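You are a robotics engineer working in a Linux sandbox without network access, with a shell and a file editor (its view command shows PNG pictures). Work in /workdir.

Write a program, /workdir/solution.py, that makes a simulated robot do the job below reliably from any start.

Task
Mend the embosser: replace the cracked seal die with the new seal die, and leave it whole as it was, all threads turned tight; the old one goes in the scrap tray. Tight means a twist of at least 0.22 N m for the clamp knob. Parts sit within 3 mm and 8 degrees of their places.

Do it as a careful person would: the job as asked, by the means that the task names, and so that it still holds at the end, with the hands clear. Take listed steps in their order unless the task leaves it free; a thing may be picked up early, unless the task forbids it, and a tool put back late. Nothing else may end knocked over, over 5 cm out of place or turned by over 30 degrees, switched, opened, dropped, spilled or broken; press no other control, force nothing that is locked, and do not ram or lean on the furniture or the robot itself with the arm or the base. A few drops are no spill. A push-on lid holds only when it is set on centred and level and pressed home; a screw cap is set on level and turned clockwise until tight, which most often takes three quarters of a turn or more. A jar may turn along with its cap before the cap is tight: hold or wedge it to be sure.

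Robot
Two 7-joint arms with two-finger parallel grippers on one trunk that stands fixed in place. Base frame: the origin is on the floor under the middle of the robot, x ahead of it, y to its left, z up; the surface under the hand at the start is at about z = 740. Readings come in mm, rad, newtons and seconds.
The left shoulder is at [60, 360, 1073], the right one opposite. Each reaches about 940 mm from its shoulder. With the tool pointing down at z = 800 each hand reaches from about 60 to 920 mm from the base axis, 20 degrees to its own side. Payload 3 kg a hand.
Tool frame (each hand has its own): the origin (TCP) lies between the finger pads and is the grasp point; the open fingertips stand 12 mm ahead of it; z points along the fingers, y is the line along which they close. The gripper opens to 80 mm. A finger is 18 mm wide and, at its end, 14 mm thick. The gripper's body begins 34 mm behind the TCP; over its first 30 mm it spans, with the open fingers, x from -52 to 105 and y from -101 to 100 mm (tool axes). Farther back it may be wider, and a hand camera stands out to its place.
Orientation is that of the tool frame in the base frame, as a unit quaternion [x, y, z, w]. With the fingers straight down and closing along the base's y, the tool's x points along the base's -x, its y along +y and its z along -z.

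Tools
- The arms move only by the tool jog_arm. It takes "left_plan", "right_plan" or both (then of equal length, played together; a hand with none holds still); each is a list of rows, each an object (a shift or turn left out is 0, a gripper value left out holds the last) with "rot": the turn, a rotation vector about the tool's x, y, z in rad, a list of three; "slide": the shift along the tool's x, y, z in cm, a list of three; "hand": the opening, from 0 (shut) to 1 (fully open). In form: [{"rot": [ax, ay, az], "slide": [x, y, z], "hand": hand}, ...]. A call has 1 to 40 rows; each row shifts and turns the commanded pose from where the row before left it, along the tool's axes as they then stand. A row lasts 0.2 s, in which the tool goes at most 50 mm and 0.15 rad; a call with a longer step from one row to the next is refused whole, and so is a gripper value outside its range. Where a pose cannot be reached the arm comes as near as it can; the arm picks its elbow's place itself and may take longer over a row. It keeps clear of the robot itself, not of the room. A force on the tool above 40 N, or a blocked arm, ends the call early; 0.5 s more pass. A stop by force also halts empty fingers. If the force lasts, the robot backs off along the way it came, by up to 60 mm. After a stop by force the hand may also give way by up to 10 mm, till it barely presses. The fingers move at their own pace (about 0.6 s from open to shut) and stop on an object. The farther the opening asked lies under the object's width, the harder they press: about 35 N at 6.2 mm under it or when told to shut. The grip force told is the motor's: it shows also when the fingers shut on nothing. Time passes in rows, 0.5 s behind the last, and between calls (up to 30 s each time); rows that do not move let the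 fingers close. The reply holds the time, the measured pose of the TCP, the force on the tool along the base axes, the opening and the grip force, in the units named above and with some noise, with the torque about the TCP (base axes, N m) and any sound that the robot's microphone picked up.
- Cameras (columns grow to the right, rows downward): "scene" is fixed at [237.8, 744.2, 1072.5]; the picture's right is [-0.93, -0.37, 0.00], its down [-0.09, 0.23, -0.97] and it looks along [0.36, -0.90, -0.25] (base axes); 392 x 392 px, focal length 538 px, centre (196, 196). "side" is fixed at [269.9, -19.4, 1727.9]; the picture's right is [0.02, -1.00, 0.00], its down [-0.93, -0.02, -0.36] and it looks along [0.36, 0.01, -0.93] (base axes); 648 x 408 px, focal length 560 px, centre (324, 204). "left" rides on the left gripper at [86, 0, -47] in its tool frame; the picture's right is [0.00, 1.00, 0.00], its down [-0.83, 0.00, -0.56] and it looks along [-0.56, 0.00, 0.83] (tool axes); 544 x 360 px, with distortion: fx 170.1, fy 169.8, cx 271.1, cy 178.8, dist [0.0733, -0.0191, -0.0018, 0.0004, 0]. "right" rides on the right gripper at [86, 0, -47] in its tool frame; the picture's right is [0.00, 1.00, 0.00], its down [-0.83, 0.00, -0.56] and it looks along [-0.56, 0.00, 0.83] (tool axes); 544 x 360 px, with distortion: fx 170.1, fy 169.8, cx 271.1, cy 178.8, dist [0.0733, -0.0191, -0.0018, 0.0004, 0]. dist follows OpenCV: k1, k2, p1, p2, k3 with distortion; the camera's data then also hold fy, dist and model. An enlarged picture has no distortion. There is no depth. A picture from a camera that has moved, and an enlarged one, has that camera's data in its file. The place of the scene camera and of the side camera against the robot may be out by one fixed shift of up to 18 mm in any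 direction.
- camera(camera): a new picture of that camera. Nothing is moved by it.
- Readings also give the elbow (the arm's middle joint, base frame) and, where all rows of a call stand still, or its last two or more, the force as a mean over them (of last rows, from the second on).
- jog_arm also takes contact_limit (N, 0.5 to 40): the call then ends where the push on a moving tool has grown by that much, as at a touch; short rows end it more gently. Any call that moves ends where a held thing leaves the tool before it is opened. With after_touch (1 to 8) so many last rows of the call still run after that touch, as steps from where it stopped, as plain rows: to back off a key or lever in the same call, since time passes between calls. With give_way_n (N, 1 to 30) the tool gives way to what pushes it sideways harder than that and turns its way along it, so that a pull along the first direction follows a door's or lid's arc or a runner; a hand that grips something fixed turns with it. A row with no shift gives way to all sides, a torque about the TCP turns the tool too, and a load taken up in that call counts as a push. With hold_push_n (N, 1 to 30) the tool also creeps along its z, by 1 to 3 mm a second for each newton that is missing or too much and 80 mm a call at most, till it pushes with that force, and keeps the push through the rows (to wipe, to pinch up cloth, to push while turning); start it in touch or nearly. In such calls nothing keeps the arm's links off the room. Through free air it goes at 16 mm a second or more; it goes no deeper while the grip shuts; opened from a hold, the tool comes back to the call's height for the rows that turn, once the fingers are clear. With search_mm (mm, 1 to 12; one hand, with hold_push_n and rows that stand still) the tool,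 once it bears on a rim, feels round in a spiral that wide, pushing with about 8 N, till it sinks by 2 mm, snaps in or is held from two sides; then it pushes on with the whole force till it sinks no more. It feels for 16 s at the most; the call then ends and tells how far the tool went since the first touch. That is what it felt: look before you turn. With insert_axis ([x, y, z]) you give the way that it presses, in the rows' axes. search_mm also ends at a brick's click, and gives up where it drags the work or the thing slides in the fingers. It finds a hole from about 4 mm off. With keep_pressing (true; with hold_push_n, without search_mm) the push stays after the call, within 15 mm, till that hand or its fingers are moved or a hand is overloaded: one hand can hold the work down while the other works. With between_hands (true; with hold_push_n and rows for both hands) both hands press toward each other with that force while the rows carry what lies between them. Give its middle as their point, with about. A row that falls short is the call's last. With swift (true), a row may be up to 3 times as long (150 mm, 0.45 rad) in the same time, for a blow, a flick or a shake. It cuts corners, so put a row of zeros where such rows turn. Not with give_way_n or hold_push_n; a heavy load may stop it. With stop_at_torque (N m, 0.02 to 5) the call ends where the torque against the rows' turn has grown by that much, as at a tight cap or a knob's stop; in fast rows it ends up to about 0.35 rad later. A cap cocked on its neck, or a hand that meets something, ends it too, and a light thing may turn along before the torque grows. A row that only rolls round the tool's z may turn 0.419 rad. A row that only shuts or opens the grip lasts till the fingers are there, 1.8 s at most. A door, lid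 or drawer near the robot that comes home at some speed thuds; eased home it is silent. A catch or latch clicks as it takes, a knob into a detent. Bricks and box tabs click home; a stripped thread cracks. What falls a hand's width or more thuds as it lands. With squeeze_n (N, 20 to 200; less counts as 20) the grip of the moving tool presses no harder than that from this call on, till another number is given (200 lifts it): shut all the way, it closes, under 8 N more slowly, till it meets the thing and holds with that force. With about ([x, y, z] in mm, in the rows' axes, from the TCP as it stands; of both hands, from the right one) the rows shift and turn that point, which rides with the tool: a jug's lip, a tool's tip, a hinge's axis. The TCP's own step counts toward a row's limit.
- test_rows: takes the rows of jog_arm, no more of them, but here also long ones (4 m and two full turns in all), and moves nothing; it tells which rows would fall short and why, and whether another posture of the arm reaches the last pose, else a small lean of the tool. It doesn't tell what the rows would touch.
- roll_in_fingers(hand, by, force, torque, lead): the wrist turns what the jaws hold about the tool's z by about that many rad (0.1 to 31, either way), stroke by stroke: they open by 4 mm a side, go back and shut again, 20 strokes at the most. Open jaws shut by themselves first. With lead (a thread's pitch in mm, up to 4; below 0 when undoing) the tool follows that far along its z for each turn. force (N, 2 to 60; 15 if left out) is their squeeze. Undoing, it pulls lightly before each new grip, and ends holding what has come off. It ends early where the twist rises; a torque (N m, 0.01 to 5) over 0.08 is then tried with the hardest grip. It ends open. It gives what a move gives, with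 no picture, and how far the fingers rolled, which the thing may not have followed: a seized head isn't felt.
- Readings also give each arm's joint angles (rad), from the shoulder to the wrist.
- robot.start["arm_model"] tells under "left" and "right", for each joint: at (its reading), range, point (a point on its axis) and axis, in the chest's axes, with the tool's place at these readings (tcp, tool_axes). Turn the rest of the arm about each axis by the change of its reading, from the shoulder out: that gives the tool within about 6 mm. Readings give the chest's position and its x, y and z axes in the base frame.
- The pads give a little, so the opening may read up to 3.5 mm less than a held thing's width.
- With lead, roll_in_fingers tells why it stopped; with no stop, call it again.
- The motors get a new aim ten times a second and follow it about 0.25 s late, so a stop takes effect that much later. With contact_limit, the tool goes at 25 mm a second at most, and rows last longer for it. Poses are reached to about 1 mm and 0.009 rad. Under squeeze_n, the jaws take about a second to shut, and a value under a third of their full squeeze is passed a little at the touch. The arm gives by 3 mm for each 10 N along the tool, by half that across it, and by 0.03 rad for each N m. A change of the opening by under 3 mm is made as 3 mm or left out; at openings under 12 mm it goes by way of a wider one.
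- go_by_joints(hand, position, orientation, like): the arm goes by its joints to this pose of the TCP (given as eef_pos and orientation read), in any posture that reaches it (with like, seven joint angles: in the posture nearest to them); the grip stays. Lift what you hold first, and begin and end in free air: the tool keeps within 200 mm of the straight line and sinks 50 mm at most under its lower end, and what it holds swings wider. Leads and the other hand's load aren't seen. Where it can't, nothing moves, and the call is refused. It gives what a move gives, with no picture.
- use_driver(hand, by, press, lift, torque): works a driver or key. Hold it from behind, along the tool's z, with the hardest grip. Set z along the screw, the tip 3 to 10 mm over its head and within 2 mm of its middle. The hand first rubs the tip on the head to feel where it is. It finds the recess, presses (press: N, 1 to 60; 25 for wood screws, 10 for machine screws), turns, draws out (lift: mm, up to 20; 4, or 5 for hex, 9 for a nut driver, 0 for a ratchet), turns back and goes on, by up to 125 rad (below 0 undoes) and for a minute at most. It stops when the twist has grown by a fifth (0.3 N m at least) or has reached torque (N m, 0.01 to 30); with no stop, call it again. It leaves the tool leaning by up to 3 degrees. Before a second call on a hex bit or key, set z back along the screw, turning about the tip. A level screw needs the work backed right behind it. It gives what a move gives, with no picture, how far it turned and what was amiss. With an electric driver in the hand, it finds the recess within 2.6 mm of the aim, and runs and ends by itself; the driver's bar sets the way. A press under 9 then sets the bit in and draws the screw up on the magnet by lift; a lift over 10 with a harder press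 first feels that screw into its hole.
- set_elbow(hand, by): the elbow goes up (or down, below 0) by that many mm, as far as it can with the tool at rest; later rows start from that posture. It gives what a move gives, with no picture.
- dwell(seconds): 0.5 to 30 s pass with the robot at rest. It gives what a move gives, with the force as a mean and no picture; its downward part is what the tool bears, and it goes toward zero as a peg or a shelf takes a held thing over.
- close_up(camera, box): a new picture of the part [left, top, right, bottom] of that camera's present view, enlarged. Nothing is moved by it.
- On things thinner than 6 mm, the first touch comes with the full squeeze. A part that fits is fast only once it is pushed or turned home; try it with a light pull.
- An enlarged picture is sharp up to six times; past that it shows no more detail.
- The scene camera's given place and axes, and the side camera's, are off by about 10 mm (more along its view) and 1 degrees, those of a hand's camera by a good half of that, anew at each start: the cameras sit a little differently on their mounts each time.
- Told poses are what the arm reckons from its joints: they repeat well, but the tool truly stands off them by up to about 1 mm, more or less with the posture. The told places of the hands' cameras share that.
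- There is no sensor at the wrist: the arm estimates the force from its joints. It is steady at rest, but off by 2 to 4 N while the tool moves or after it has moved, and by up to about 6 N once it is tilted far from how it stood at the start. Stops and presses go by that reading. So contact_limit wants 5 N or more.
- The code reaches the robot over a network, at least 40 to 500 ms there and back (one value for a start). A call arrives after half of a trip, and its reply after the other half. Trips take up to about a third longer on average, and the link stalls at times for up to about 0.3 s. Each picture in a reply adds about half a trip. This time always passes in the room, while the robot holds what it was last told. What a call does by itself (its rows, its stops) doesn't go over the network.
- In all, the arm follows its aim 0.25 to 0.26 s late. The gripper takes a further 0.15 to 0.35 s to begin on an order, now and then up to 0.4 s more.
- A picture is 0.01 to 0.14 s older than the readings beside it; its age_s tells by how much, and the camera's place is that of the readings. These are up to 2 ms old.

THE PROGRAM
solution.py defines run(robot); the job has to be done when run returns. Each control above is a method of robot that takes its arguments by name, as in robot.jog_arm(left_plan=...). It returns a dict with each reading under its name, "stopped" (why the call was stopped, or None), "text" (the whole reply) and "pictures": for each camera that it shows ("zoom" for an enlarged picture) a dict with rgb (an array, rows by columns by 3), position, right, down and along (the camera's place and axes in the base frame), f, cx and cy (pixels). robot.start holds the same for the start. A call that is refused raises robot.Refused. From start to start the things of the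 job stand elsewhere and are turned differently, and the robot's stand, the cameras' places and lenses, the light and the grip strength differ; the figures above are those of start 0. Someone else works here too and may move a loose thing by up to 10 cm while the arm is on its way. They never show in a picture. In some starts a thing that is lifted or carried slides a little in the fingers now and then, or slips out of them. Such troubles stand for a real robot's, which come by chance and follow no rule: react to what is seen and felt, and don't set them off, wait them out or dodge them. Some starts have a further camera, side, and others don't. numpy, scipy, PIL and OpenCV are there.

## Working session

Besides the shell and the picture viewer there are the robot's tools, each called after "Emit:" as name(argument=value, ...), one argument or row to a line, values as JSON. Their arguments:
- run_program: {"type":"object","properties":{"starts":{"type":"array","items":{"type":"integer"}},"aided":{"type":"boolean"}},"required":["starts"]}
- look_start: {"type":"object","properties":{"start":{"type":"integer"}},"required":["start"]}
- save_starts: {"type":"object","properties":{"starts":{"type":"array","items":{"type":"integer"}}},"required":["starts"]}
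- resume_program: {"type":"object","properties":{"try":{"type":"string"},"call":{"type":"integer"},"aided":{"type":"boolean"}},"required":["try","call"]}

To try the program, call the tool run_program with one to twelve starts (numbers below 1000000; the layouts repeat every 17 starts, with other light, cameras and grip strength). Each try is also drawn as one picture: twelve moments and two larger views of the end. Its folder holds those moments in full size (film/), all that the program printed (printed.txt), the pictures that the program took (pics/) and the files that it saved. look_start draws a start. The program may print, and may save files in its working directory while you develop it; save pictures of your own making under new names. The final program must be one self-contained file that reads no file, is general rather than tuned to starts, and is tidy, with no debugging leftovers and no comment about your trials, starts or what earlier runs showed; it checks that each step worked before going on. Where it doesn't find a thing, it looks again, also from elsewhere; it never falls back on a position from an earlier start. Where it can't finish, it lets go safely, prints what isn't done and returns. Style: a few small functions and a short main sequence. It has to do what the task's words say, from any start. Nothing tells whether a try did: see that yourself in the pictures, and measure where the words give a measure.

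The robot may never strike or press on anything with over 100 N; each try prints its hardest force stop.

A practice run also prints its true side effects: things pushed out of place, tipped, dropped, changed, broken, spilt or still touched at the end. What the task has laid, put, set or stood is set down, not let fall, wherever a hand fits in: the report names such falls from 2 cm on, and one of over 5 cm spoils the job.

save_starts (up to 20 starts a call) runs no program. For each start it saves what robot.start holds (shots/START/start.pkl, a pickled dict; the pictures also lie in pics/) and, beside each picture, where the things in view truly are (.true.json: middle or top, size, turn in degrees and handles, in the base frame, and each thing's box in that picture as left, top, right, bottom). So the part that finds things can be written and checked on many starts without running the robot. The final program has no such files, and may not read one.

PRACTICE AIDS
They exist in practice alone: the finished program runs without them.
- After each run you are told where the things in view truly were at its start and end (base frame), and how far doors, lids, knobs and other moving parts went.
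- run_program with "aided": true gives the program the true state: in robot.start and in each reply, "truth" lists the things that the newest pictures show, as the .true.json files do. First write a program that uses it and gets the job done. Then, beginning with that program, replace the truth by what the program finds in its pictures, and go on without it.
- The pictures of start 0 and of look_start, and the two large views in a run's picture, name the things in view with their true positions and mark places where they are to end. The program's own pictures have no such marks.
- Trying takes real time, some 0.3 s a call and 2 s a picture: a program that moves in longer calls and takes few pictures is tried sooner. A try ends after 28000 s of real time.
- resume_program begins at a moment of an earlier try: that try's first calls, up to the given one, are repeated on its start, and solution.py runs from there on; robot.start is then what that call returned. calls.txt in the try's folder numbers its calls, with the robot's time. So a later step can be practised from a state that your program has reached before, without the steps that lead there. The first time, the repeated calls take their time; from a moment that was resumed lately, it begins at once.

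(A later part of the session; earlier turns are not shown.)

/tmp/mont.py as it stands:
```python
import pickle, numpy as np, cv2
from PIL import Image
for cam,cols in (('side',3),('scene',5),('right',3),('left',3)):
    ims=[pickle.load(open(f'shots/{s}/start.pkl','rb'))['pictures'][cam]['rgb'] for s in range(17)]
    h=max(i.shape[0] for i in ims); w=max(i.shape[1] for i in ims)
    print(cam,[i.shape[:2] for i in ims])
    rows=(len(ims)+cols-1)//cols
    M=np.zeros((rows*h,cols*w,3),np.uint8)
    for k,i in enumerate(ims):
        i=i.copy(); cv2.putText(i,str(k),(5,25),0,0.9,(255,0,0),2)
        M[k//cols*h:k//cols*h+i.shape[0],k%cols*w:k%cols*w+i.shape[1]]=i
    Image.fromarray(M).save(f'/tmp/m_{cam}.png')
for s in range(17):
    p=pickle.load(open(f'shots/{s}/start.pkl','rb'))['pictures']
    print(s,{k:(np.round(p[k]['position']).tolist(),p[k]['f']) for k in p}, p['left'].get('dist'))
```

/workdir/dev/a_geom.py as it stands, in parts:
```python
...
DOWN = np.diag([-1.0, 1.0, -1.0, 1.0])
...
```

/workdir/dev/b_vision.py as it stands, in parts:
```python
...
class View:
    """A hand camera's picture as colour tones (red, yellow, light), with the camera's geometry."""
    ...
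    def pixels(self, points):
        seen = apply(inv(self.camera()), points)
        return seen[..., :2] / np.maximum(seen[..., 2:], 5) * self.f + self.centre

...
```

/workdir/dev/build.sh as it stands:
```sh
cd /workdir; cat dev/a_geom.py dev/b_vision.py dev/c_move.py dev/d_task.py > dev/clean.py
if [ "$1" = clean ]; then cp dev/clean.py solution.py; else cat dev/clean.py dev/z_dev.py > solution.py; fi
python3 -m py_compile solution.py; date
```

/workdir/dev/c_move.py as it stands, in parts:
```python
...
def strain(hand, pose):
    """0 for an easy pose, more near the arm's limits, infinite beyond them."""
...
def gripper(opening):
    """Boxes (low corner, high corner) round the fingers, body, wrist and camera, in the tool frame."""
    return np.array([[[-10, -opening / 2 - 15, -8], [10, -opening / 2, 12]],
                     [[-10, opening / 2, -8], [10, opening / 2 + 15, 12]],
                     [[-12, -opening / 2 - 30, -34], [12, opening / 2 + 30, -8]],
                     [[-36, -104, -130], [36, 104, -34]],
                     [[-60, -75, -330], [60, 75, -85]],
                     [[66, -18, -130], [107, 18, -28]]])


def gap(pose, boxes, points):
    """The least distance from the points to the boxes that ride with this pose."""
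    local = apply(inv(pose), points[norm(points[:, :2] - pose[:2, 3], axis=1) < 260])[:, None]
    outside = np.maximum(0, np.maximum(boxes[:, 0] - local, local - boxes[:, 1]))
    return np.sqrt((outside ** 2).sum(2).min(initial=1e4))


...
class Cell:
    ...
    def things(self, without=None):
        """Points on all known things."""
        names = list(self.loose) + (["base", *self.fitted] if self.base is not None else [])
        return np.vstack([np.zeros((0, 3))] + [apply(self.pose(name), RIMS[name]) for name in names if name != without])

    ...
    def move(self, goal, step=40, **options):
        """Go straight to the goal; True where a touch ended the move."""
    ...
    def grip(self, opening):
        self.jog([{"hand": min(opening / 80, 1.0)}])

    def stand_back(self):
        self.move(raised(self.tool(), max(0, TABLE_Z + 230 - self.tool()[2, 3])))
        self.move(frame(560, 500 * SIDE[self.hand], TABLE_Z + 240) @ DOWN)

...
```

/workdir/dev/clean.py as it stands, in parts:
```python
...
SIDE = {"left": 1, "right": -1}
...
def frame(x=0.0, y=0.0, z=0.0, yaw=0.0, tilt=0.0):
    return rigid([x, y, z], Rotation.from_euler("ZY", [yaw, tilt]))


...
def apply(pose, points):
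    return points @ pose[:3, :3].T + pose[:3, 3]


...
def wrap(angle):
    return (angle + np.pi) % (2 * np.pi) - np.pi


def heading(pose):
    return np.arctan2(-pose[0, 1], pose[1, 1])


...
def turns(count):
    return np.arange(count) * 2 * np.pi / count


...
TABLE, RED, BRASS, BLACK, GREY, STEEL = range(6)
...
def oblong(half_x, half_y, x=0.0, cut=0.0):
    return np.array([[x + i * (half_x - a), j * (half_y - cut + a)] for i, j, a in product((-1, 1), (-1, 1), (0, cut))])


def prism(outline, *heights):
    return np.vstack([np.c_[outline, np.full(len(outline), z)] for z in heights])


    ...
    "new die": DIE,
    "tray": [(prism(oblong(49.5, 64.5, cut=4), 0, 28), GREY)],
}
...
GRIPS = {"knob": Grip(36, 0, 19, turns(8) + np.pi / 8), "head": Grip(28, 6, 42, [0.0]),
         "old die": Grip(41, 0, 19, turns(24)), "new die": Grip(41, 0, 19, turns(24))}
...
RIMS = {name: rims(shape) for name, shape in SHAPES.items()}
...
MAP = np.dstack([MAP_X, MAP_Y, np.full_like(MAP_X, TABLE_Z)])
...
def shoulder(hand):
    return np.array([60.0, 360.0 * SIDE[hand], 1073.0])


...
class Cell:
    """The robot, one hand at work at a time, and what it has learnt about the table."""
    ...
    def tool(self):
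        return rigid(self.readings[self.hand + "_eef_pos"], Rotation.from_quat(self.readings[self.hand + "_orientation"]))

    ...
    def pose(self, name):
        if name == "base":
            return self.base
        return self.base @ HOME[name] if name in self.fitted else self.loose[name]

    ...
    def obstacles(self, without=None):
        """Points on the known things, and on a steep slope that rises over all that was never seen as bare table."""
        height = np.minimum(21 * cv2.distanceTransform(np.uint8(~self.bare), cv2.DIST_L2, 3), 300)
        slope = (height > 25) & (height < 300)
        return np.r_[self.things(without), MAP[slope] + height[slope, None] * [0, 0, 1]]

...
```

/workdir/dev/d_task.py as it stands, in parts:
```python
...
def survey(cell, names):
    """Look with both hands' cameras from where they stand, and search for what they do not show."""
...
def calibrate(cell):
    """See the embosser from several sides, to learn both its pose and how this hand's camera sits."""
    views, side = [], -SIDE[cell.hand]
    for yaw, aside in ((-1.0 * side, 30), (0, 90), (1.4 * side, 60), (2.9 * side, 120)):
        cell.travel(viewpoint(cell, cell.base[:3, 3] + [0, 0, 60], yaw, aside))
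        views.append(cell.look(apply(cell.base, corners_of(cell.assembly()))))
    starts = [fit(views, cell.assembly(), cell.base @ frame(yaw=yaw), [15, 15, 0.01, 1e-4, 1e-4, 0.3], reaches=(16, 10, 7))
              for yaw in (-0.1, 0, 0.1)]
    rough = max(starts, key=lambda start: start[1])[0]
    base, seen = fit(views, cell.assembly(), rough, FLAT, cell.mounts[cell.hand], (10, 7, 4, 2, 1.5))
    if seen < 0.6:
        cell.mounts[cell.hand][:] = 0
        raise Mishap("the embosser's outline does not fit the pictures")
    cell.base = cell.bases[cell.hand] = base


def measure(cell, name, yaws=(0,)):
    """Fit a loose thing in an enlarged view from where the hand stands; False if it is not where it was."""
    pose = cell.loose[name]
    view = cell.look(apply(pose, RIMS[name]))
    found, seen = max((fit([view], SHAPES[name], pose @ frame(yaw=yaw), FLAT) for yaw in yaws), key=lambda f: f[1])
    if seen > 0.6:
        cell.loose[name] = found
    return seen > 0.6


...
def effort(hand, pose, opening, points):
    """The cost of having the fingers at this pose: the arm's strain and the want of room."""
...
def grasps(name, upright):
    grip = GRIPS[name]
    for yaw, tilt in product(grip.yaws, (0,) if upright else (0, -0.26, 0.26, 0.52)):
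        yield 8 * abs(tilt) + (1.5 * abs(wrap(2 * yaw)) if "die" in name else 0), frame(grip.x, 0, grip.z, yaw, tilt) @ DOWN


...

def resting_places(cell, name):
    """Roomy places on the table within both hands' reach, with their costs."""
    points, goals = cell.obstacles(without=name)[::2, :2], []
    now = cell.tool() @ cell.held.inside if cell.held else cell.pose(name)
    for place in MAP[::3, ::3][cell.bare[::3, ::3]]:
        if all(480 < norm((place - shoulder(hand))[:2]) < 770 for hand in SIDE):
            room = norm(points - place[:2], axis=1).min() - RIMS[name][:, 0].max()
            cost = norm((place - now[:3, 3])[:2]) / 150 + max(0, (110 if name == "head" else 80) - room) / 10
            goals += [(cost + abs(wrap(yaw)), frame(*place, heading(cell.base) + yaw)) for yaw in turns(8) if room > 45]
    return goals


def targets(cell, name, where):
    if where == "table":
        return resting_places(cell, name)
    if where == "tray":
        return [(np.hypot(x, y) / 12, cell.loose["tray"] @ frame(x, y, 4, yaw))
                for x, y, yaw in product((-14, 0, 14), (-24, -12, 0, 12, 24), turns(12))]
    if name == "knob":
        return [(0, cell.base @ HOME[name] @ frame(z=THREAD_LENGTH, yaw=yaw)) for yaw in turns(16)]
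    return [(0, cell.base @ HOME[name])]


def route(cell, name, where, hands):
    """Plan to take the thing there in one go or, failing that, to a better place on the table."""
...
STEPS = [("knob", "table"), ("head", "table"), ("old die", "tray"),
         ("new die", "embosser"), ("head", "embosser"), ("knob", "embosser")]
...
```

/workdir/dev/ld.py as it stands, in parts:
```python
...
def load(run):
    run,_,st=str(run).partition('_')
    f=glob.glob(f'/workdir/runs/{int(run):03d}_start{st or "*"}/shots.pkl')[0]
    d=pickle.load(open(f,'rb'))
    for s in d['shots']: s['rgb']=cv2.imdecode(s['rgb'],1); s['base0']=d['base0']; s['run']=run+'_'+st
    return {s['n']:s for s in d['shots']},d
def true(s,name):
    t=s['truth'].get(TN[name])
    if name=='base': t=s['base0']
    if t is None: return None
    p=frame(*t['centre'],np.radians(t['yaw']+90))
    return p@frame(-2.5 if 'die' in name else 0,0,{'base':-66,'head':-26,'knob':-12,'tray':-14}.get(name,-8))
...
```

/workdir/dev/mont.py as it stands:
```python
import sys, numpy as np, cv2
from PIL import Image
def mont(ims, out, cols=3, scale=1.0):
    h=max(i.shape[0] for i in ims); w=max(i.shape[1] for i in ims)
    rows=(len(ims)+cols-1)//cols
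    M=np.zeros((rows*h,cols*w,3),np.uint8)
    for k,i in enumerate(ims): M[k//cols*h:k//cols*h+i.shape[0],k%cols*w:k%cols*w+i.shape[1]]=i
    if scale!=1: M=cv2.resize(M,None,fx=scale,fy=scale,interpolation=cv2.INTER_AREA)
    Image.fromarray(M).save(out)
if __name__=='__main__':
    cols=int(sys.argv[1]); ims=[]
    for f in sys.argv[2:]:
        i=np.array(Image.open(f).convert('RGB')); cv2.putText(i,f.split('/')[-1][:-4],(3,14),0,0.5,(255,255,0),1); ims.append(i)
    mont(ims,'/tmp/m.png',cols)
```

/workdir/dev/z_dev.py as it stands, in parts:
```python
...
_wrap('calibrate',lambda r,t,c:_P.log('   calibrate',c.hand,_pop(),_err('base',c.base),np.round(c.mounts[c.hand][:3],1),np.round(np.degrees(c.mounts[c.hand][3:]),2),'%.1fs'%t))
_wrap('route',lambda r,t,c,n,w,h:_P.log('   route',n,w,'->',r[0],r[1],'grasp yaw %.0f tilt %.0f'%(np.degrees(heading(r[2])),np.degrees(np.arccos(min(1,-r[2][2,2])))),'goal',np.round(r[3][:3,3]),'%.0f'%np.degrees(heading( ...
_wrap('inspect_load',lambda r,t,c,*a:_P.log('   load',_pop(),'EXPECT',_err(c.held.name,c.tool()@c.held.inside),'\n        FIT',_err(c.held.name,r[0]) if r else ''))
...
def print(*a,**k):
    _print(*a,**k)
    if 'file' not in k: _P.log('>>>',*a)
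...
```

View /tmp/m.png

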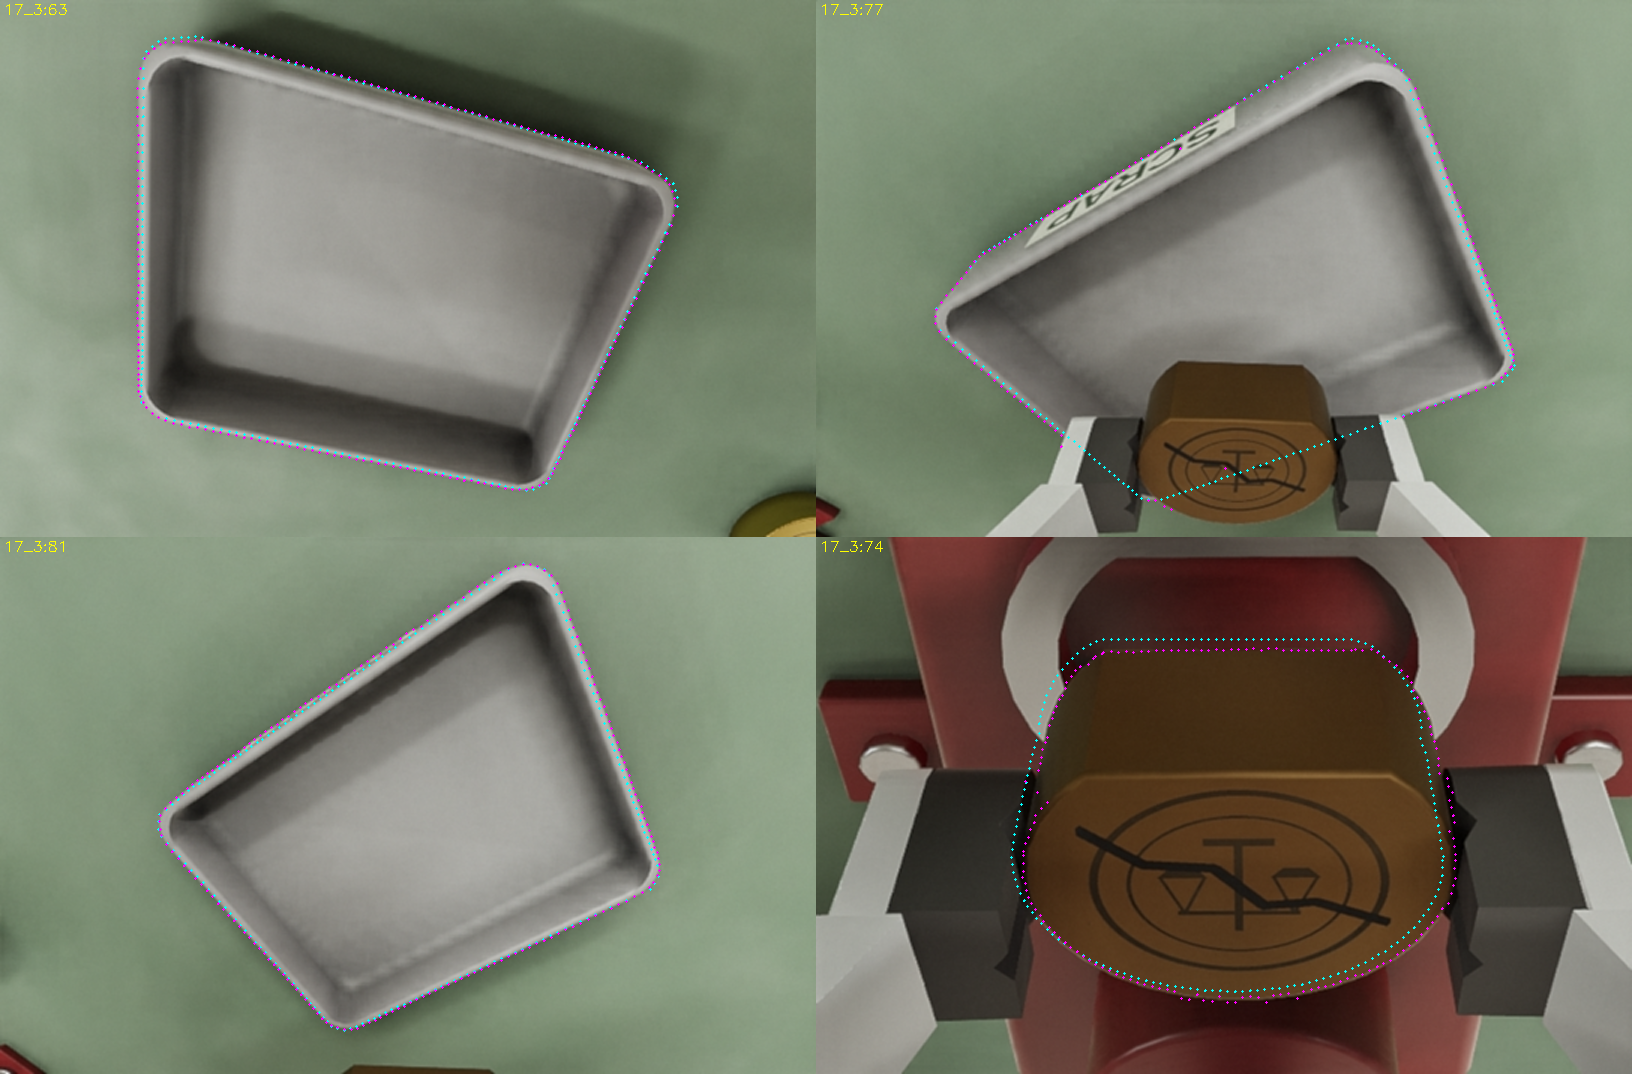

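```bash
cd /workdir; python3 - <<'E'
p='dev/d_task.py'; s=open(p).read()
a=s.index('def resting_places('); b=s.index('def targets(')
s=s[:a]+'''def resting_places(cell, name):
    """Roomy places on the table, with costs that favour those within both hands' easy reach."""
    points, goals = cell.obstacles(without=name)[::2, :2], []
    now = cell.tool() @ cell.held.inside if cell.held else cell.pose(name)
    for place in MAP[::3, ::3][cell.bare[::3, ::3]]:
        reach = np.array([norm((place - shoulder(hand))[:2]) for hand in SIDE])
        room = norm(points - place[:2], axis=1).min() - RIMS[name][:, 0].max()
        if room > 35 and place[0] > 420 and reach.min() > 440 and reach.max() < 900:
            cost = (norm((place - now[:3, 3])[:2]) / 200 + max(0, 75 - room) / 10
                    + np.maximum(0, abs(reach - 630) - 110).sum() / 30)
            goals += [(cost + abs(wrap(yaw)), frame(*place, heading(cell.base) + yaw)) for yaw in turns(8)]
    return goals


'''+s[b:]
s=s.replace("seen > 0.6","seen > 0.45").replace("seen < 0.6","seen < 0.5")
open(p,'w').write(s)
p='dev/a_geom.py'; s=open(p).read()
s=s.replace("[(prism(oblong(49.5, 64.5, cut=4), 0, 28), GREY)]","[(np.r_[prism(oblong(49, 64, cut=5), 0), prism(oblong(50.5, 65.5, cut=5), 28)], GREY)]")
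open(p,'w').write(s)
E
bash dev/build.sh
cat > dev/t_plan.py <<'E'
# offline planner test with a kinematic stand-in for the robot
import pickle,sys,time,json,glob
sys.path.insert(0,'dev')
import clean as C
from clean import *
TN={'base':'embosser head','new die':'seal die','tray':'scrap tray'}
for st in map(int,sys.argv[1:] or range(17)):
    class R: start=pickle.load(open(f'shots/{st}/start.pkl','rb'))
    T={}
    for f in glob.glob(f'shots/{st}/pics/*.true.json'):
        j=json.load(open(f)); j=j['things'] if isinstance(j,dict) else j
        for t in j:
            if 'centre' in t: T[t['name']]=t
    c=Cell(R())
    def call(control,**a):
        assert control=='camera'
        return {'pictures':R.start['pictures']}
    c.call=call; survey(c,['base','tray','new die'])
    P={n:frame(*T[t]['centre'][:2],740,np.radians(T[t]['yaw']+90)) for n,t in TN.items()}
    c.base=P.pop('base'); c.loose=P
    out=[]; t0=time.time()
    try:
      for name,where in STEPS:
        for k in range(4):
            place,hand,grasp,goal=route(c,name,where,SIDE); c.hand=hand
            pts=c.obstacles(without=name); w=GRIPS[name].width+10
            out.append('%s>%s %s(%d,%d)[%.0f/%.0f]%s'%(name[0],place[:2],hand[0].upper(),*goal[:2,3],effort(hand,c.pose(name)@grasp,w,pts),effort(hand,goal@grasp,w,pts),' TILT' if grasp[2,2]>-.99 else ''))
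            c.fitted.discard(name); c.loose.pop(name,None)
            if place=='embosser': c.fitted.add(name)
            else: c.loose[name]=goal
            if place==where: break
    except Mishap as m: out.append('!!'+str(m))
    print(st,np.round(c.base[:2,3]),' '.join(out),'%.0fs'%(time.time()-t0))
E
python3 dev/t_plan.py
```

```text
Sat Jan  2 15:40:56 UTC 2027
0 [630. -50.] k>ta R(530,80)[3/0] h>ta R(590,-340)[3/0] o>tr L(625,230)[0/3] n>em L(590,-50)[0/0] h>em R(630,-50)[0/3] k>em R(670,-50)[0/0] 0s
1 [680. -50.] k>ta R(560,80)[3/0] h>ta R(560,-220)[3/0] o>tr L(675,230)[0/3] !!the new die cannot be reached 0s
2 [730.   0.] k>ta R(560,-70)[6/0] h>ta R(500,80)[4/0] o>tr L(725,280)[0/3] n>em L(690,0)[0/0] h>em L(730,0)[0/4] k>em L(770,0)[0/3] 0s
3 [680.   0.] k>ta R(560,-130)[3/0] h>ta R(500,200)[3/0] o>tr L(675,280)[0/3] n>em L(640,0)[4/0] h>em L(680,0)[0/3] k>em L(720,0)[0/0] 0s
4 [ 630. -150.] k>ta R(530,-10)[3/0] h>ta R(440,110)[3/0] o>tr R(625,130)[0/3] n>em R(590,-150)[0/0] h>em R(630,-150)[0/3] k>em R(670,-150)[0/0] 0s
5 [680. -50.] k>ta R(530,50)[3/0] h>ta R(560,-220)[3/0] o>tr L(675,230)[0/3] n>em L(640,-50)[2/0] h>em R(680,-50)[0/3] k>em R(720,-50)[0/0] 0s
6 [730. -50.] k>ta R(620,80)[4/0] h>ta R(560,-190)[3/0] o>tr L(725,230)[0/3] n>em R(690,-50)[0/1] h>em R(730,-50)[0/3] k>em R(770,-50)[0/1] 0s
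7 [730. -50.] k>ta R(620,80)[4/0] h>ta R(500,-40)[3/0] o>tr L(725,230)[0/3] n>em R(690,-50)[0/0] h>em R(730,-50)[0/3] k>em R(770,-50)[0/1] 0s
8 [580. -50.] k>ta R(650,80)[3/1] h>ta R(560,-310)[3/0] o>tr L(575,230)[0/3] n>em R(540,-50)[0/0] h>em R(580,-50)[0/3] k>em R(620,-50)[1/0] 0s
9 [ 730. -100.] k>ta R(590,20)[3/0] h>ta R(500,-100)[3/0] o>tr L(725,180)[2/3] n>em R(690,-100)[1/0] h>em R(730,-100)[0/3] k>em R(770,-100)[0/0] 0s
10 [ 730. -150.] k>ta R(620,-10)[3/0] h>ta R(470,-40)[3/0] o>ta R(560,110)[0/0] o>tr L(725,130)[0/3] n>em R(690,-150)[6/0] h>em R(730,-150)[0/3] k>em R(770,-150)[0/0] 1s
11 [ 730. -100.] k>ta R(590,20)[3/0] h>ta R(500,-100)[3/0] o>tr L(725,180)[2/3] n>em L(690,-100)[2/2] h>em R(730,-100)[0/3] k>em R(770,-100)[0/0] 0s
12 [ 580. -150.] k>ta R(680,-10)[3/0] h>ta R(530,-340)[3/0] o>tr R(575,130)[0/3] n>em R(540,-150)[0/0] h>em R(580,-150)[0/3] k>em R(620,-150)[0/0] 0s
13 [680. -50.] k>ta R(560,80)[3/0] h>ta R(470,-40)[3/0] o>tr L(675,230)[2/3] n>em R(640,-50)[0/2] h>em R(680,-50)[0/3] k>em R(720,-50)[0/0] 0s
14 [630.   0.] k>ta R(530,140)[3/0] h>ta R(650,-190)[3/0] o>tr L(625,280)[0/3] n>em L(590,0)[1/0] h>em R(630,0)[0/3] k>em R(670,0)[0/0] 0s
15 [630. -50.] k>ta R(530,80)[3/0] h>ta R(530,-220)[3/0] o>tr L(625,230)[0/3] n>em R(590,-50)[0/0] h>em R(630,-50)[0/3] k>em R(670,-50)[0/0] 0s
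16 [630.  50.] k>ta R(440,-10)[3/0] h>ta R(590,-220)[3/0] o>tr L(625,330)[0/3] n>em L(590,50)[0/0] h>em R(630,50)[0/3] k>em R(670,50)[0/0] 0s
```

```bash
cd /workdir; python3 dev/mont.py 2 shots/1/pics/000_left.png shots/1/pics/000_right.png shots/1/pics/000_scene.png shots/10/pics/000_right.png; cat > /tmp/t.py <<'E'
exec(open('dev/t_plan.py').read().replace("map(int,sys.argv[1:] or range(17))","[1]"))
name='new die'; pts=c.obstacles(without=name); print(T.get('leaflet'),c.pose(name)[:3,3])
for hand in SIDE:
  for cost,g in grasps(name,False):
    p=c.pose(name)@g; s=strain(hand,p)
    if s<np.inf:
        q=pts[pts[:,2]>p[2,3]-10]; B=gripper(51)
        print(hand,'yaw %.0f tilt %.0f'%(np.degrees(heading(p)),np.degrees(np.arccos(-p[2,2]))),np.round(p[:3,2],2),round(s,1),[round(gap(p,B[i:i+1],q)) for i in range(len(B))], round(gap(p,B,c.things(name)[c.things(name)[:,2]>p[2,3]-10])))
E
python3 /tmp/t.py
```

```text
1 [680. -50.] k>ta R(560,80)[3/0] h>ta R(560,-220)[3/0] o>tr L(675,230)[0/3] !!the new die cannot be reached 0s
None [793. -17. 740.]
left yaw -71 tilt 15 [ 0.08 -0.24 -0.97] 3.5 [0, 56, 2, 0, 4, 53] 0
left yaw -56 tilt 15 [ 0.14 -0.21 -0.97] 2.9 [1, 58, 1, 0, 0, 41] 0
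left yaw -41 tilt 15 [ 0.19 -0.17 -0.97] 2.6 [6, 53, 1, 0, 0, 26] 0
left yaw -26 tilt 15 [ 0.23 -0.11 -0.97] 2.5 [12, 47, 6, 0, 0, 13] 0
left yaw -11 tilt 15 [ 0.25 -0.05 -0.97] 2.6 [21, 41, 16, 0, 0, 0] 0
left yaw 4 tilt 15 [ 0.26  0.02 -0.97] 3.0 [30, 33, 26, 9, 0, 0] 0
left yaw 19 tilt 15 [ 0.24  0.08 -0.97] 3.6 [37, 26, 23, 14, 0, 0] 0
left yaw 139 tilt 15 [ 0.19 -0.17 -0.97] 3.5 [53, 6, 1, 0, 0, 44] 0
left yaw 139 tilt 30 [ 0.38 -0.33 -0.87] 1.0 [52, 4, 0, 0, 0, 61] 0
left yaw 154 tilt 15 [ 0.23 -0.11 -0.97] 2.6 [47, 12, 6, 0, 0, 28] 0
left yaw 154 tilt 30 [ 0.45 -0.22 -0.87] 0.2 [46, 11, 3, 0, 0, 51] 0
left yaw 169 tilt 15 [ 0.25 -0.05 -0.97] 2.6 [41, 21, 16, 0, 0, 21] 0
left yaw 169 tilt 30 [ 0.49 -0.09 -0.87] 0.1 [39, 19, 14, 0, 0, 43] 0
left yaw -176 tilt 15 [ 0.26  0.02 -0.97] 3.0 [33, 30, 26, 9, 0, 18] 0
left yaw -176 tilt 30 [ 0.5   0.03 -0.87] 0.7 [32, 28, 22, 0, 0, 43] 0
left yaw -161 tilt 15 [ 0.24  0.08 -0.97] 3.6 [26, 37, 23, 14, 0, 19] 0
left yaw -161 tilt 30 [ 0.47  0.16 -0.87] 1.8 [25, 35, 20, 0, 0, 42] 0
left yaw -146 tilt 30 [ 0.41  0.28 -0.87] 3.3 [18, 43, 15, 0, 0, 45] 0
right yaw -131 tilt 15 [ 0.17  0.19 -0.97] 3.0 [11, 51, 9, 7, 0, 31] 0
right yaw -131 tilt 30 [ 0.33  0.38 -0.87] 1.5 [9, 50, 7, 0, 0, 54] 0
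right yaw -41 tilt 15 [ 0.19 -0.17 -0.97] 3.5 [6, 53, 1, 0, 0, 26] 0
right yaw -26 tilt 15 [ 0.23 -0.11 -0.97] 2.6 [12, 47, 6, 0, 0, 13] 0
right yaw -11 tilt 15 [ 0.25 -0.05 -0.97] 1.9 [21, 41, 16, 0, 0, 0] 0
right yaw 4 tilt 15 [ 0.26  0.02 -0.97] 1.5 [30, 33, 26, 9, 0, 0] 0
right yaw 19 tilt 15 [ 0.24  0.08 -0.97] 1.3 [37, 26, 23, 14, 0, 0] 0
right yaw 34 tilt 15 [ 0.21  0.14 -0.97] 1.3 [44, 19, 17, 13, 0, 0] 0
right yaw 49 tilt 15 [ 0.17  0.19 -0.97] 1.5 [51, 11, 9, 7, 0, 0] 0
right yaw 64 tilt 15 [ 0.11  0.23 -0.97] 2.1 [57, 2, 4, 0, 0, 4] 0
right yaw 79 tilt 15 [ 0.05  0.25 -0.97] 2.8 [56, 0, 5, 0, 0, 11] 0
right yaw 139 tilt 15 [ 0.19 -0.17 -0.97] 3.5 [53, 6, 1, 0, 0, 44] 0
right yaw 139 tilt 30 [ 0.38 -0.33 -0.87] 2.6 [52, 4, 0, 0, 0, 61] 0
right yaw 154 tilt 15 [ 0.23 -0.11 -0.97] 2.6 [47, 12, 6, 0, 0, 28] 0
right yaw 154 tilt 30 [ 0.45 -0.22 -0.87] 1.0 [46, 11, 3, 0, 0, 51] 0
right yaw 169 tilt 15 [ 0.25 -0.05 -0.97] 1.9 [41, 21, 16, 0, 0, 21] 0
right yaw 169 tilt 30 [ 0.49 -0.09 -0.87] 0.0 [39, 19, 14, 0, 0, 43] 0
right yaw -176 tilt 15 [ 0.26  0.02 -0.97] 1.5 [33, 30, 26, 9, 0, 18] 0
right yaw -176 tilt 30 [ 0.5   0.03 -0.87] 0.0 [32, 28, 22, 0, 0, 43] 0
right yaw -161 tilt 15 [ 0.24  0.08 -0.97] 1.3 [26, 37, 23, 14, 0, 19] 0
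right yaw -161 tilt 30 [ 0.47  0.16 -0.87] 0.0 [25, 35, 20, 0, 0, 42] 0
right yaw -146 tilt 15 [ 0.21  0.14 -0.97] 2.0 [19, 44, 17, 13, 0, 22] 0
right yaw -146 tilt 30 [ 0.41  0.28 -0.87] 0.7 [18, 43, 15, 0, 0, 45] 0
```

View /tmp/m.png

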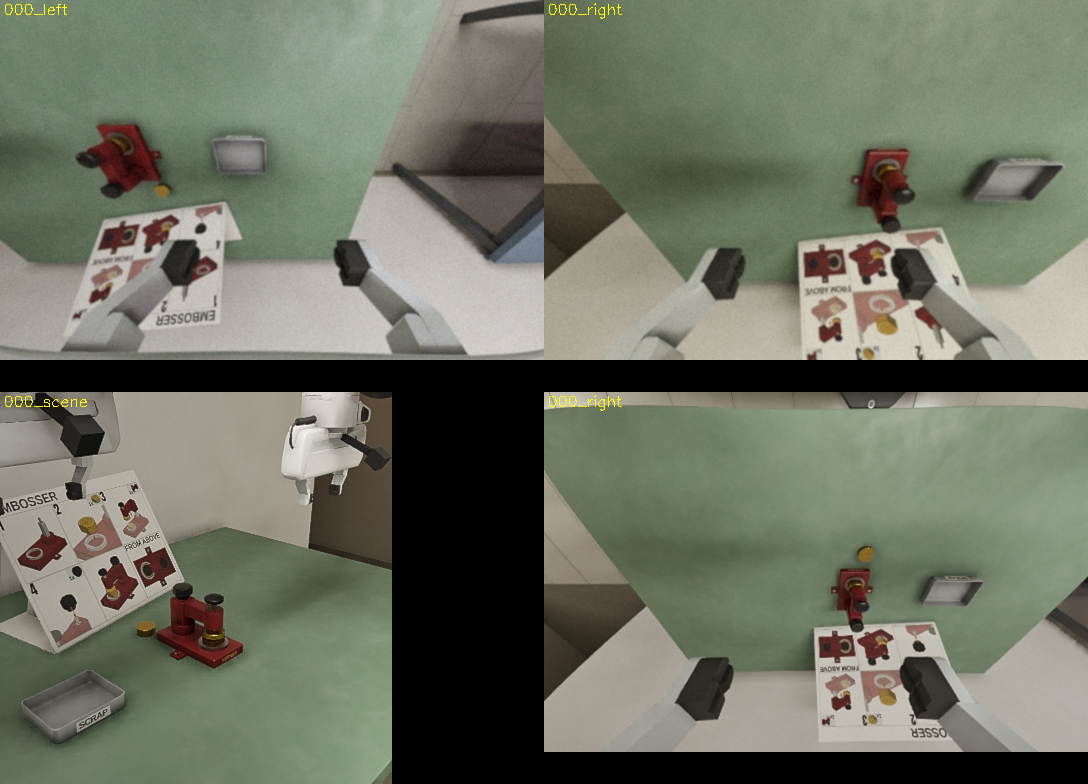

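```bash
cd /workdir; cat dev/a_geom.py dev/b_vision.py dev/c_move.py > solution.py; cat >> solution.py <<'E'

import pickle
def run(robot):
    c=Cell(robot); c.hand='right'; c.stand_back(); c.hand='left'; out=[]
    p=robot.start['pictures']['scene']; eye=np.array(p['position']); al=np.array(p['along'])
    a=np.arctan2(al[1],al[0]); xy=eye[:2]+al[:2]/norm(al[:2])*760
    c.grip(52)
    for yaw in (a+np.pi/2,a,a+np.pi):
        c.move(frame(*xy,930,yaw)@DOWN)
        v=View(p,np.zeros(6)); px=v.pixels(c.tool()[:3,3]+[0,0,90]); 
        r=robot.close_up(camera='scene',box=[int(px[0]-100),int(max(0,px[1]-100)),int(px[0]+100),int(max(0,px[1]-100)+200)])
        out.append((r['pictures']['zoom'],c.tool()))
    pickle.dump(out,open('g.pkl','wb'))
E
```

```text
(no output)
```

Emit:
run_program(
  starts=[0],
  aided=true,
)

```text
start 0: the program ran to its end; ended at 15 s after 9 calls; force stops 0; side effects: none; picture: runs/018_start0/film.png
truly, at the start (base frame, mm): seal die middle [587.0, -179.0, 748.0], turned 122.0 degrees; embosser head middle [630.0, -50.0, 806.0], turned -90.0 degrees; clamp knob middle [670.0, -50.0, 842.0], turned -90.0 degrees; cracked seal die middle [592.0, -50.0, 768.0], turned -90.0 degrees; scrap tray top [625.0, 230.0, 744.0], turned -90.0 degrees; scrap tray middle [625.0, 230.0, 754.0], turned -90.0 degrees; embosser plunger middle [590.0, -50.0, 815.0], slid to -0.0 (shut 0.0, open 4.0); leaflet middle [938.0, -167.0, 873.0], turned -89.0 degrees
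truly, at the end (base frame, mm): seal die middle [587.0, -179.0, 748.0], turned 122.0 degrees; embosser head middle [630.0, -50.0, 806.0], turned -90.0 degrees; clamp knob middle [670.0, -50.0, 842.0], turned -90.0 degrees; cracked seal die middle [592.0, -50.0, 768.0], turned -90.0 degrees; scrap tray top [625.0, 230.0, 744.0], turned -90.0 degrees; embosser plunger middle [590.0, -50.0, 815.0], slid to -0.0 (shut 0.0, open 4.0); scrap tray middle [625.0, 230.0, 754.0], turned -90.0 degrees
truly, parts that move: embosser plunger slides from 0 (shut) to 4 (open) mm: -0 at the start, -0 to -0 on the way, -0 at the end
```

```bash
cd /workdir; cat > /tmp/t.py <<'E'
import sys; sys.path.insert(0,'dev')
from ld import *
ims=[]
for p,tool in pickle.load(open('runs/018_start0/g.pkl','rb')):
    v=View(p,np.zeros(6)); k=2.0; im=cv2.resize(p['rgb'],None,fx=k,fy=k,interpolation=cv2.INTER_CUBIC)
    for lo,hi in gripper(52):
        c=np.array(list(product(*zip(lo,hi)))); px=(v.pixels(apply(tool,c))*k).astype(np.int32)
        cv2.polylines(im,[cv2.convexHull(px)],True,(255,0,0),1)
    ims.append(im)
mont(ims,'/tmp/m.png',2)
E
python3 /tmp/t.py
```

```text
(no output)
```

View /tmp/m.png

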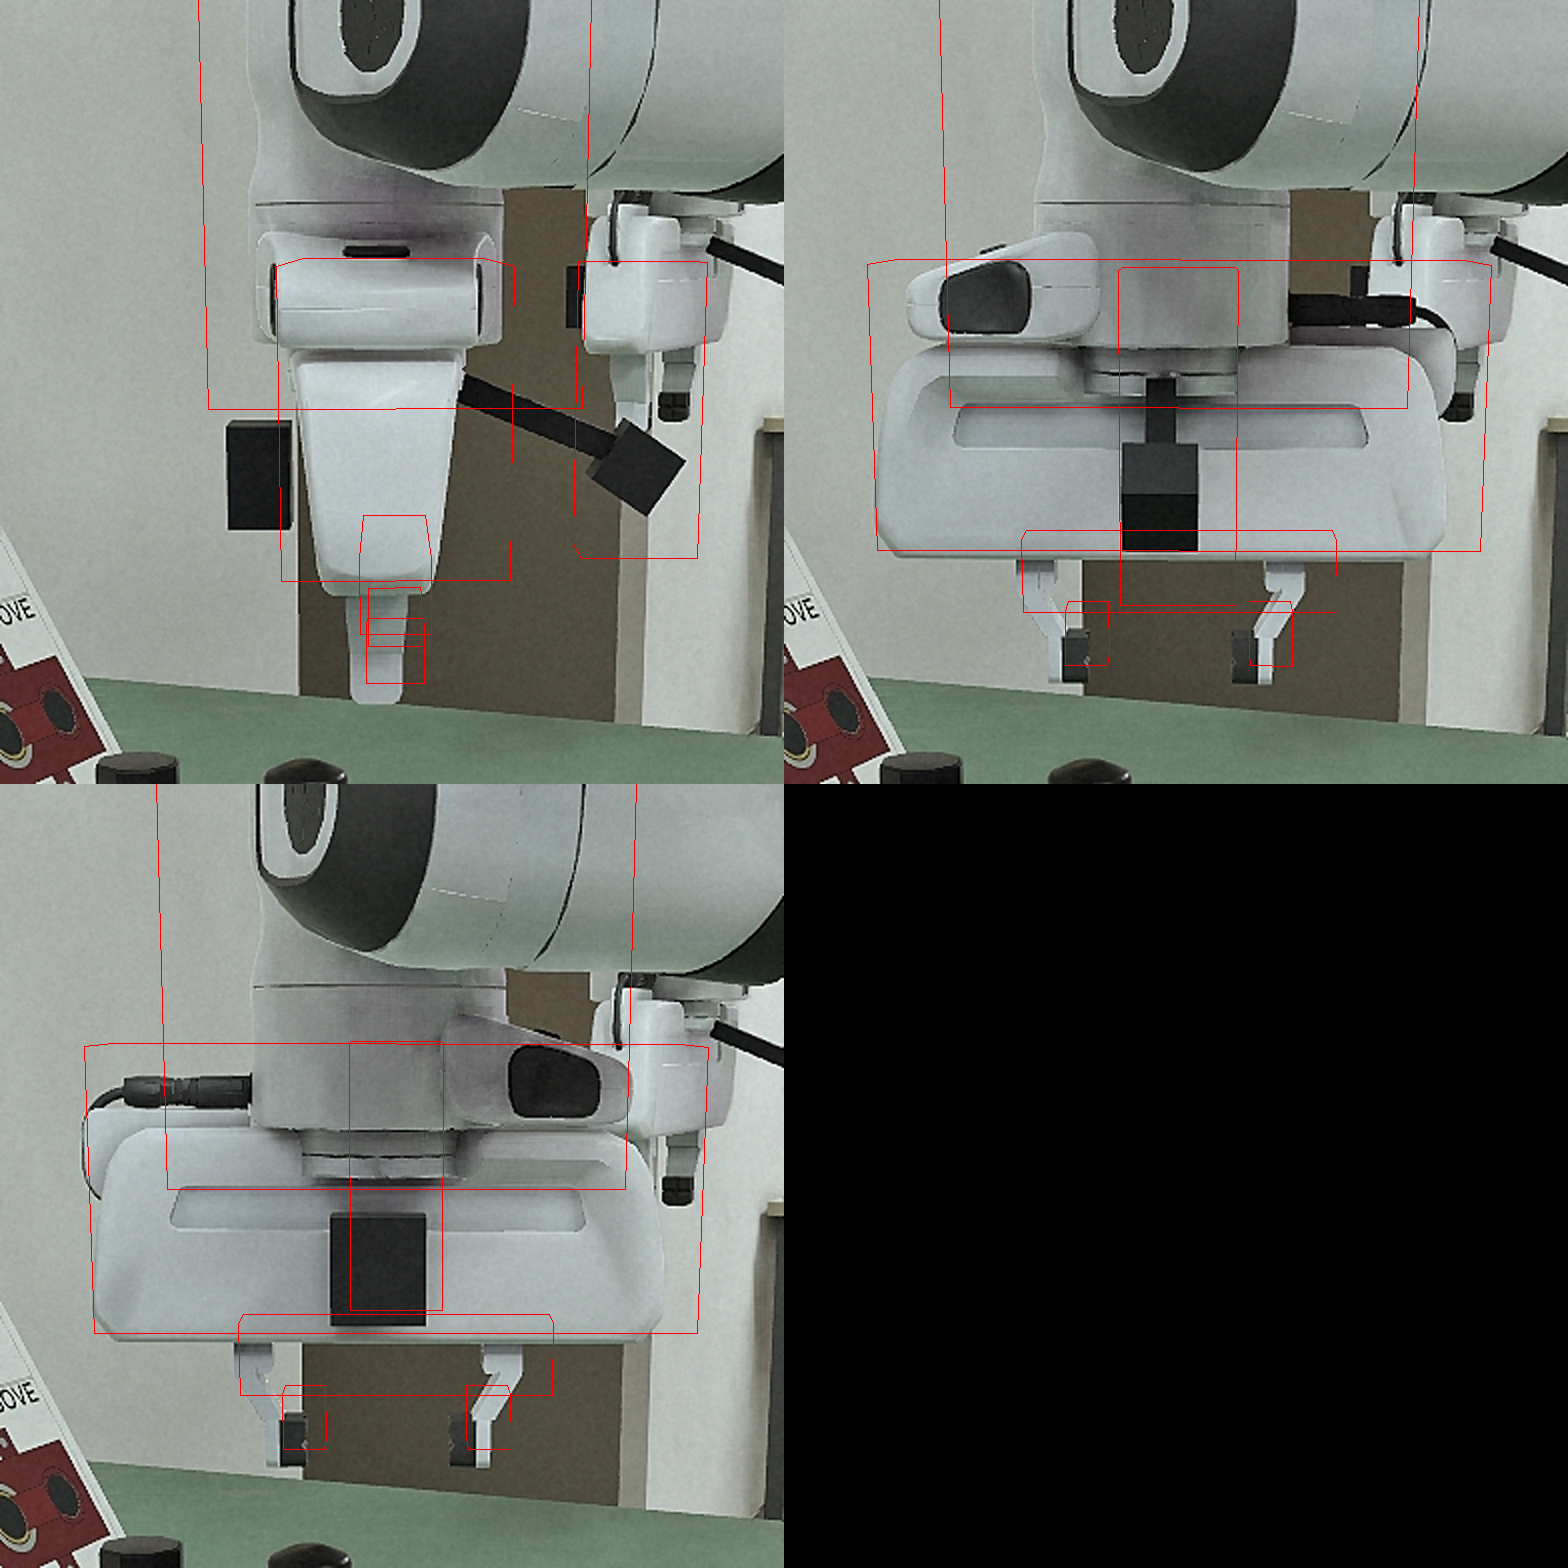

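```bash
cd /workdir; python3 - <<'E'
p='dev/c_move.py'; s=open(p).read()
a=s.index('                     [[-12, -opening / 2 - 30'); b=s.index('def gap(')
s=s[:a]+'''                     [[-11, -opening / 2 - 27, -34], [11, opening / 2 + 27, -8]],
                     [[-22, -103, -60], [22, 103, -34]],
                     [[-31, -105, -108], [31, 105, -60]],
                     [[-53, -18, -108], [108, 18, -42]],
                     [[-45, -105, -165], [45, 105, -108]],
                     [[-110, -110, -330], [110, 110, -165]]])


'''+s[b:]
open(p,'w').write(s)
p='dev/d_task.py'; s=open(p).read()
s=s.replace("(0, -0.26, 0.26, 0.52)","(0, -0.13, 0.13, -0.26, 0.26, 0.45)")
open(p,'w').write(s)
E
bash dev/build.sh; python3 dev/t_plan.py | cut -c1-200;  python3 /dev/stdin <<'E'
import sys
exec(open('dev/t_plan.py').read().replace("map(int,sys.argv[1:] or range(17))","[1]").replace("for name,where in STEPS:","for name,where in STEPS[:3]:"))
name='new die'; pts=c.obstacles(without=name)
for hand in SIDE:
  for cost,g in grasps(name,False):
    p=c.pose(name)@g; s=strain(hand,p)
    if effort(hand,p,51,pts)<np.inf:
        q=pts[pts[:,2]>p[2,3]-10]; B=gripper(51)
        print(hand,'yaw %.0f tilt %.0f'%(np.degrees(heading(p)),np.degrees(np.arccos(-p[2,2]))),np.round(p[:3,2],2),round(s,1),[round(gap(p,B[i:i+1],q)) for i in range(len(B))],round(cost+effort(hand,p,51,pts),1))
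E
```

```text
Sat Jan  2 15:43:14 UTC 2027
0 [630. -50.] k>ta R(530,80)[3/0] h>ta R(590,-340)[3/0] o>tr L(625,230)[2/3] n>em L(590,-50)[0/2] h>em R(630,-50)[0/3] k>em R(670,-50)[0/0] 0s
1 [680. -50.] k>ta R(560,80)[3/0] h>ta R(560,-220)[3/0] o>tr L(675,230)[2/3] n>ta R(500,-40)[8/0] n>em R(640,-50)[0/2] h>em R(680,-50)[0/3] k>em R(720,-50)[0/0] 1s
2 [730.   0.] k>ta R(560,-70)[6/0] h>ta R(500,80)[3/0] o>tr L(725,280)[2/3] n>em L(690,0)[0/2] h>em L(730,0)[0/3] k>em L(770,0)[0/3] 0s
3 [680.   0.] k>ta R(560,-130)[3/0] h>ta R(500,200)[3/0] o>tr L(675,280)[2/3] n>em R(640,0)[0/1] h>em R(680,0)[0/3] k>em R(720,0)[0/0] 0s
4 [ 630. -150.] k>ta R(530,-10)[3/0] h>ta R(440,110)[3/0] o>tr R(625,130)[2/3] n>em R(590,-150)[0/2] h>em R(630,-150)[0/3] k>em R(670,-150)[0/0] 0s
5 [680. -50.] k>ta R(530,50)[3/0] h>ta R(560,-220)[3/0] o>tr L(675,230)[2/3] n>em L(640,-50)[1/2] h>em R(680,-50)[0/3] k>em R(720,-50)[0/0] 0s
6 [730. -50.] k>ta R(620,80)[4/0] h>ta R(560,-190)[3/0] o>tr L(725,230)[2/3] n>em R(690,-50)[0/2] h>em R(730,-50)[0/3] k>em R(770,-50)[0/1] 0s
7 [730. -50.] k>ta R(620,80)[4/0] h>ta R(500,-40)[3/0] o>tr L(725,230)[2/3] n>em R(690,-50)[0/2] h>em R(730,-50)[0/3] k>em R(770,-50)[0/1] 0s
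8 [580. -50.] k>ta R(650,80)[3/0] h>ta R(560,-310)[3/0] o>tr L(575,230)[2/3] n>em R(540,-50)[1/2] h>em R(580,-50)[0/3] k>em R(620,-50)[0/0] 1s
9 [ 730. -100.] k>ta R(590,20)[3/0] h>ta R(500,-100)[3/0] o>tr L(725,180)[4/3] n>em R(690,-100)[1/2] h>em R(730,-100)[0/3] k>em R(770,-100)[0/0] 0s
10 [ 730. -150.] k>ta R(620,-10)[3/0] h>ta R(470,-40)[3/0] o>ta R(560,110)[2/0] o>tr L(725,130)[0/3] n>em R(690,-150)[4/1] h>em R(730,-150)[0/3] k>em R(770,-150)[0/0] 1s
11 [ 730. -100.] k>ta R(590,20)[3/0] h>ta R(500,-100)[3/0] o>tr L(725,180)[4/3] n>em L(690,-100)[1/4] h>em R(730,-100)[0/3] k>em R(770,-100)[0/0] 0s
12 [ 580. -150.] k>ta R(680,-10)[3/0] h>ta R(530,-340)[3/0] o>tr R(575,130)[2/3] n>em R(540,-150)[0/2] h>em R(580,-150)[0/3] k>em R(620,-150)[0/0] 0s
13 [680. -50.] k>ta R(560,80)[3/0] h>ta R(470,-40)[3/0] o>tr L(675,230)[2/3] n>em R(640,-50)[0/2] h>em R(680,-50)[0/3] k>em R(720,-50)[0/0] 0s
14 [630.   0.] k>ta R(530,140)[3/0] h>ta R(650,-190)[3/0] o>tr L(625,280)[2/3] n>em L(590,0)[0/2] h>em R(630,0)[0/3] k>em R(670,0)[0/0] 0s
15 [630. -50.] k>ta R(530,80)[3/0] h>ta R(530,-220)[3/0] o>tr L(625,230)[2/3] n>em R(590,-50)[0/2] h>em R(630,-50)[0/3] k>em R(670,-50)[0/0] 0s
16 [630.  50.] k>ta R(440,-10)[3/0] h>ta R(590,-220)[3/0] o>tr L(625,330)[2/3] n>em L(590,50)[0/2] h>em R(630,50)[0/3] k>em R(670,50)[0/0] 0s
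1 [680. -50.] k>ta R(560,80)[3/0] h>ta R(560,-220)[3/0] o>tr L(675,230)[2/3] 0s
left yaw -11 tilt 15 [ 0.25 -0.05 -0.97] 2.6 [21, 41, 18, 14, 5, 7, 8, 65] 12.8
left yaw 169 tilt 15 [ 0.25 -0.05 -0.97] 2.6 [41, 21, 18, 14, 5, 8, 8, 65] 12.8
right yaw -131 tilt 7 [ 0.09  0.1  -0.99] 4.6 [11, 52, 12, 26, 23, 10, 19, 39] 9.3
right yaw -131 tilt 15 [ 0.17  0.19 -0.97] 3.0 [11, 51, 10, 21, 13, 4, 8, 59] 10.3
right yaw -11 tilt 7 [ 0.13 -0.02 -0.99] 3.3 [21, 41, 19, 19, 15, 13, 17, 53] 10.4
right yaw -11 tilt 15 [ 0.25 -0.05 -0.97] 1.9 [21, 41, 18, 14, 5, 7, 8, 65] 12.1
right yaw 49 tilt 7 [ 0.09  0.1  -0.99] 3.1 [52, 11, 12, 26, 23, 4, 19, 39] 9.4
right yaw 169 tilt 7 [ 0.13 -0.02 -0.99] 3.3 [41, 21, 19, 19, 15, 15, 17, 53] 9.9
right yaw 169 tilt 15 [ 0.25 -0.05 -0.97] 1.9 [41, 21, 18, 14, 5, 8, 8, 65] 12.1
right yaw -176 tilt 7 [ 0.13  0.01 -0.99] 3.1 [34, 31, 28, 28, 26, 8, 22, 70] 10.8
right yaw -161 tilt 7 [ 0.12  0.04 -0.99] 3.0 [27, 38, 25, 32, 31, 9, 24, 69] 9.5
right yaw -146 tilt 7 [ 0.11  0.07 -0.99] 3.7 [20, 45, 20, 31, 30, 8, 23, 51] 9.7
```

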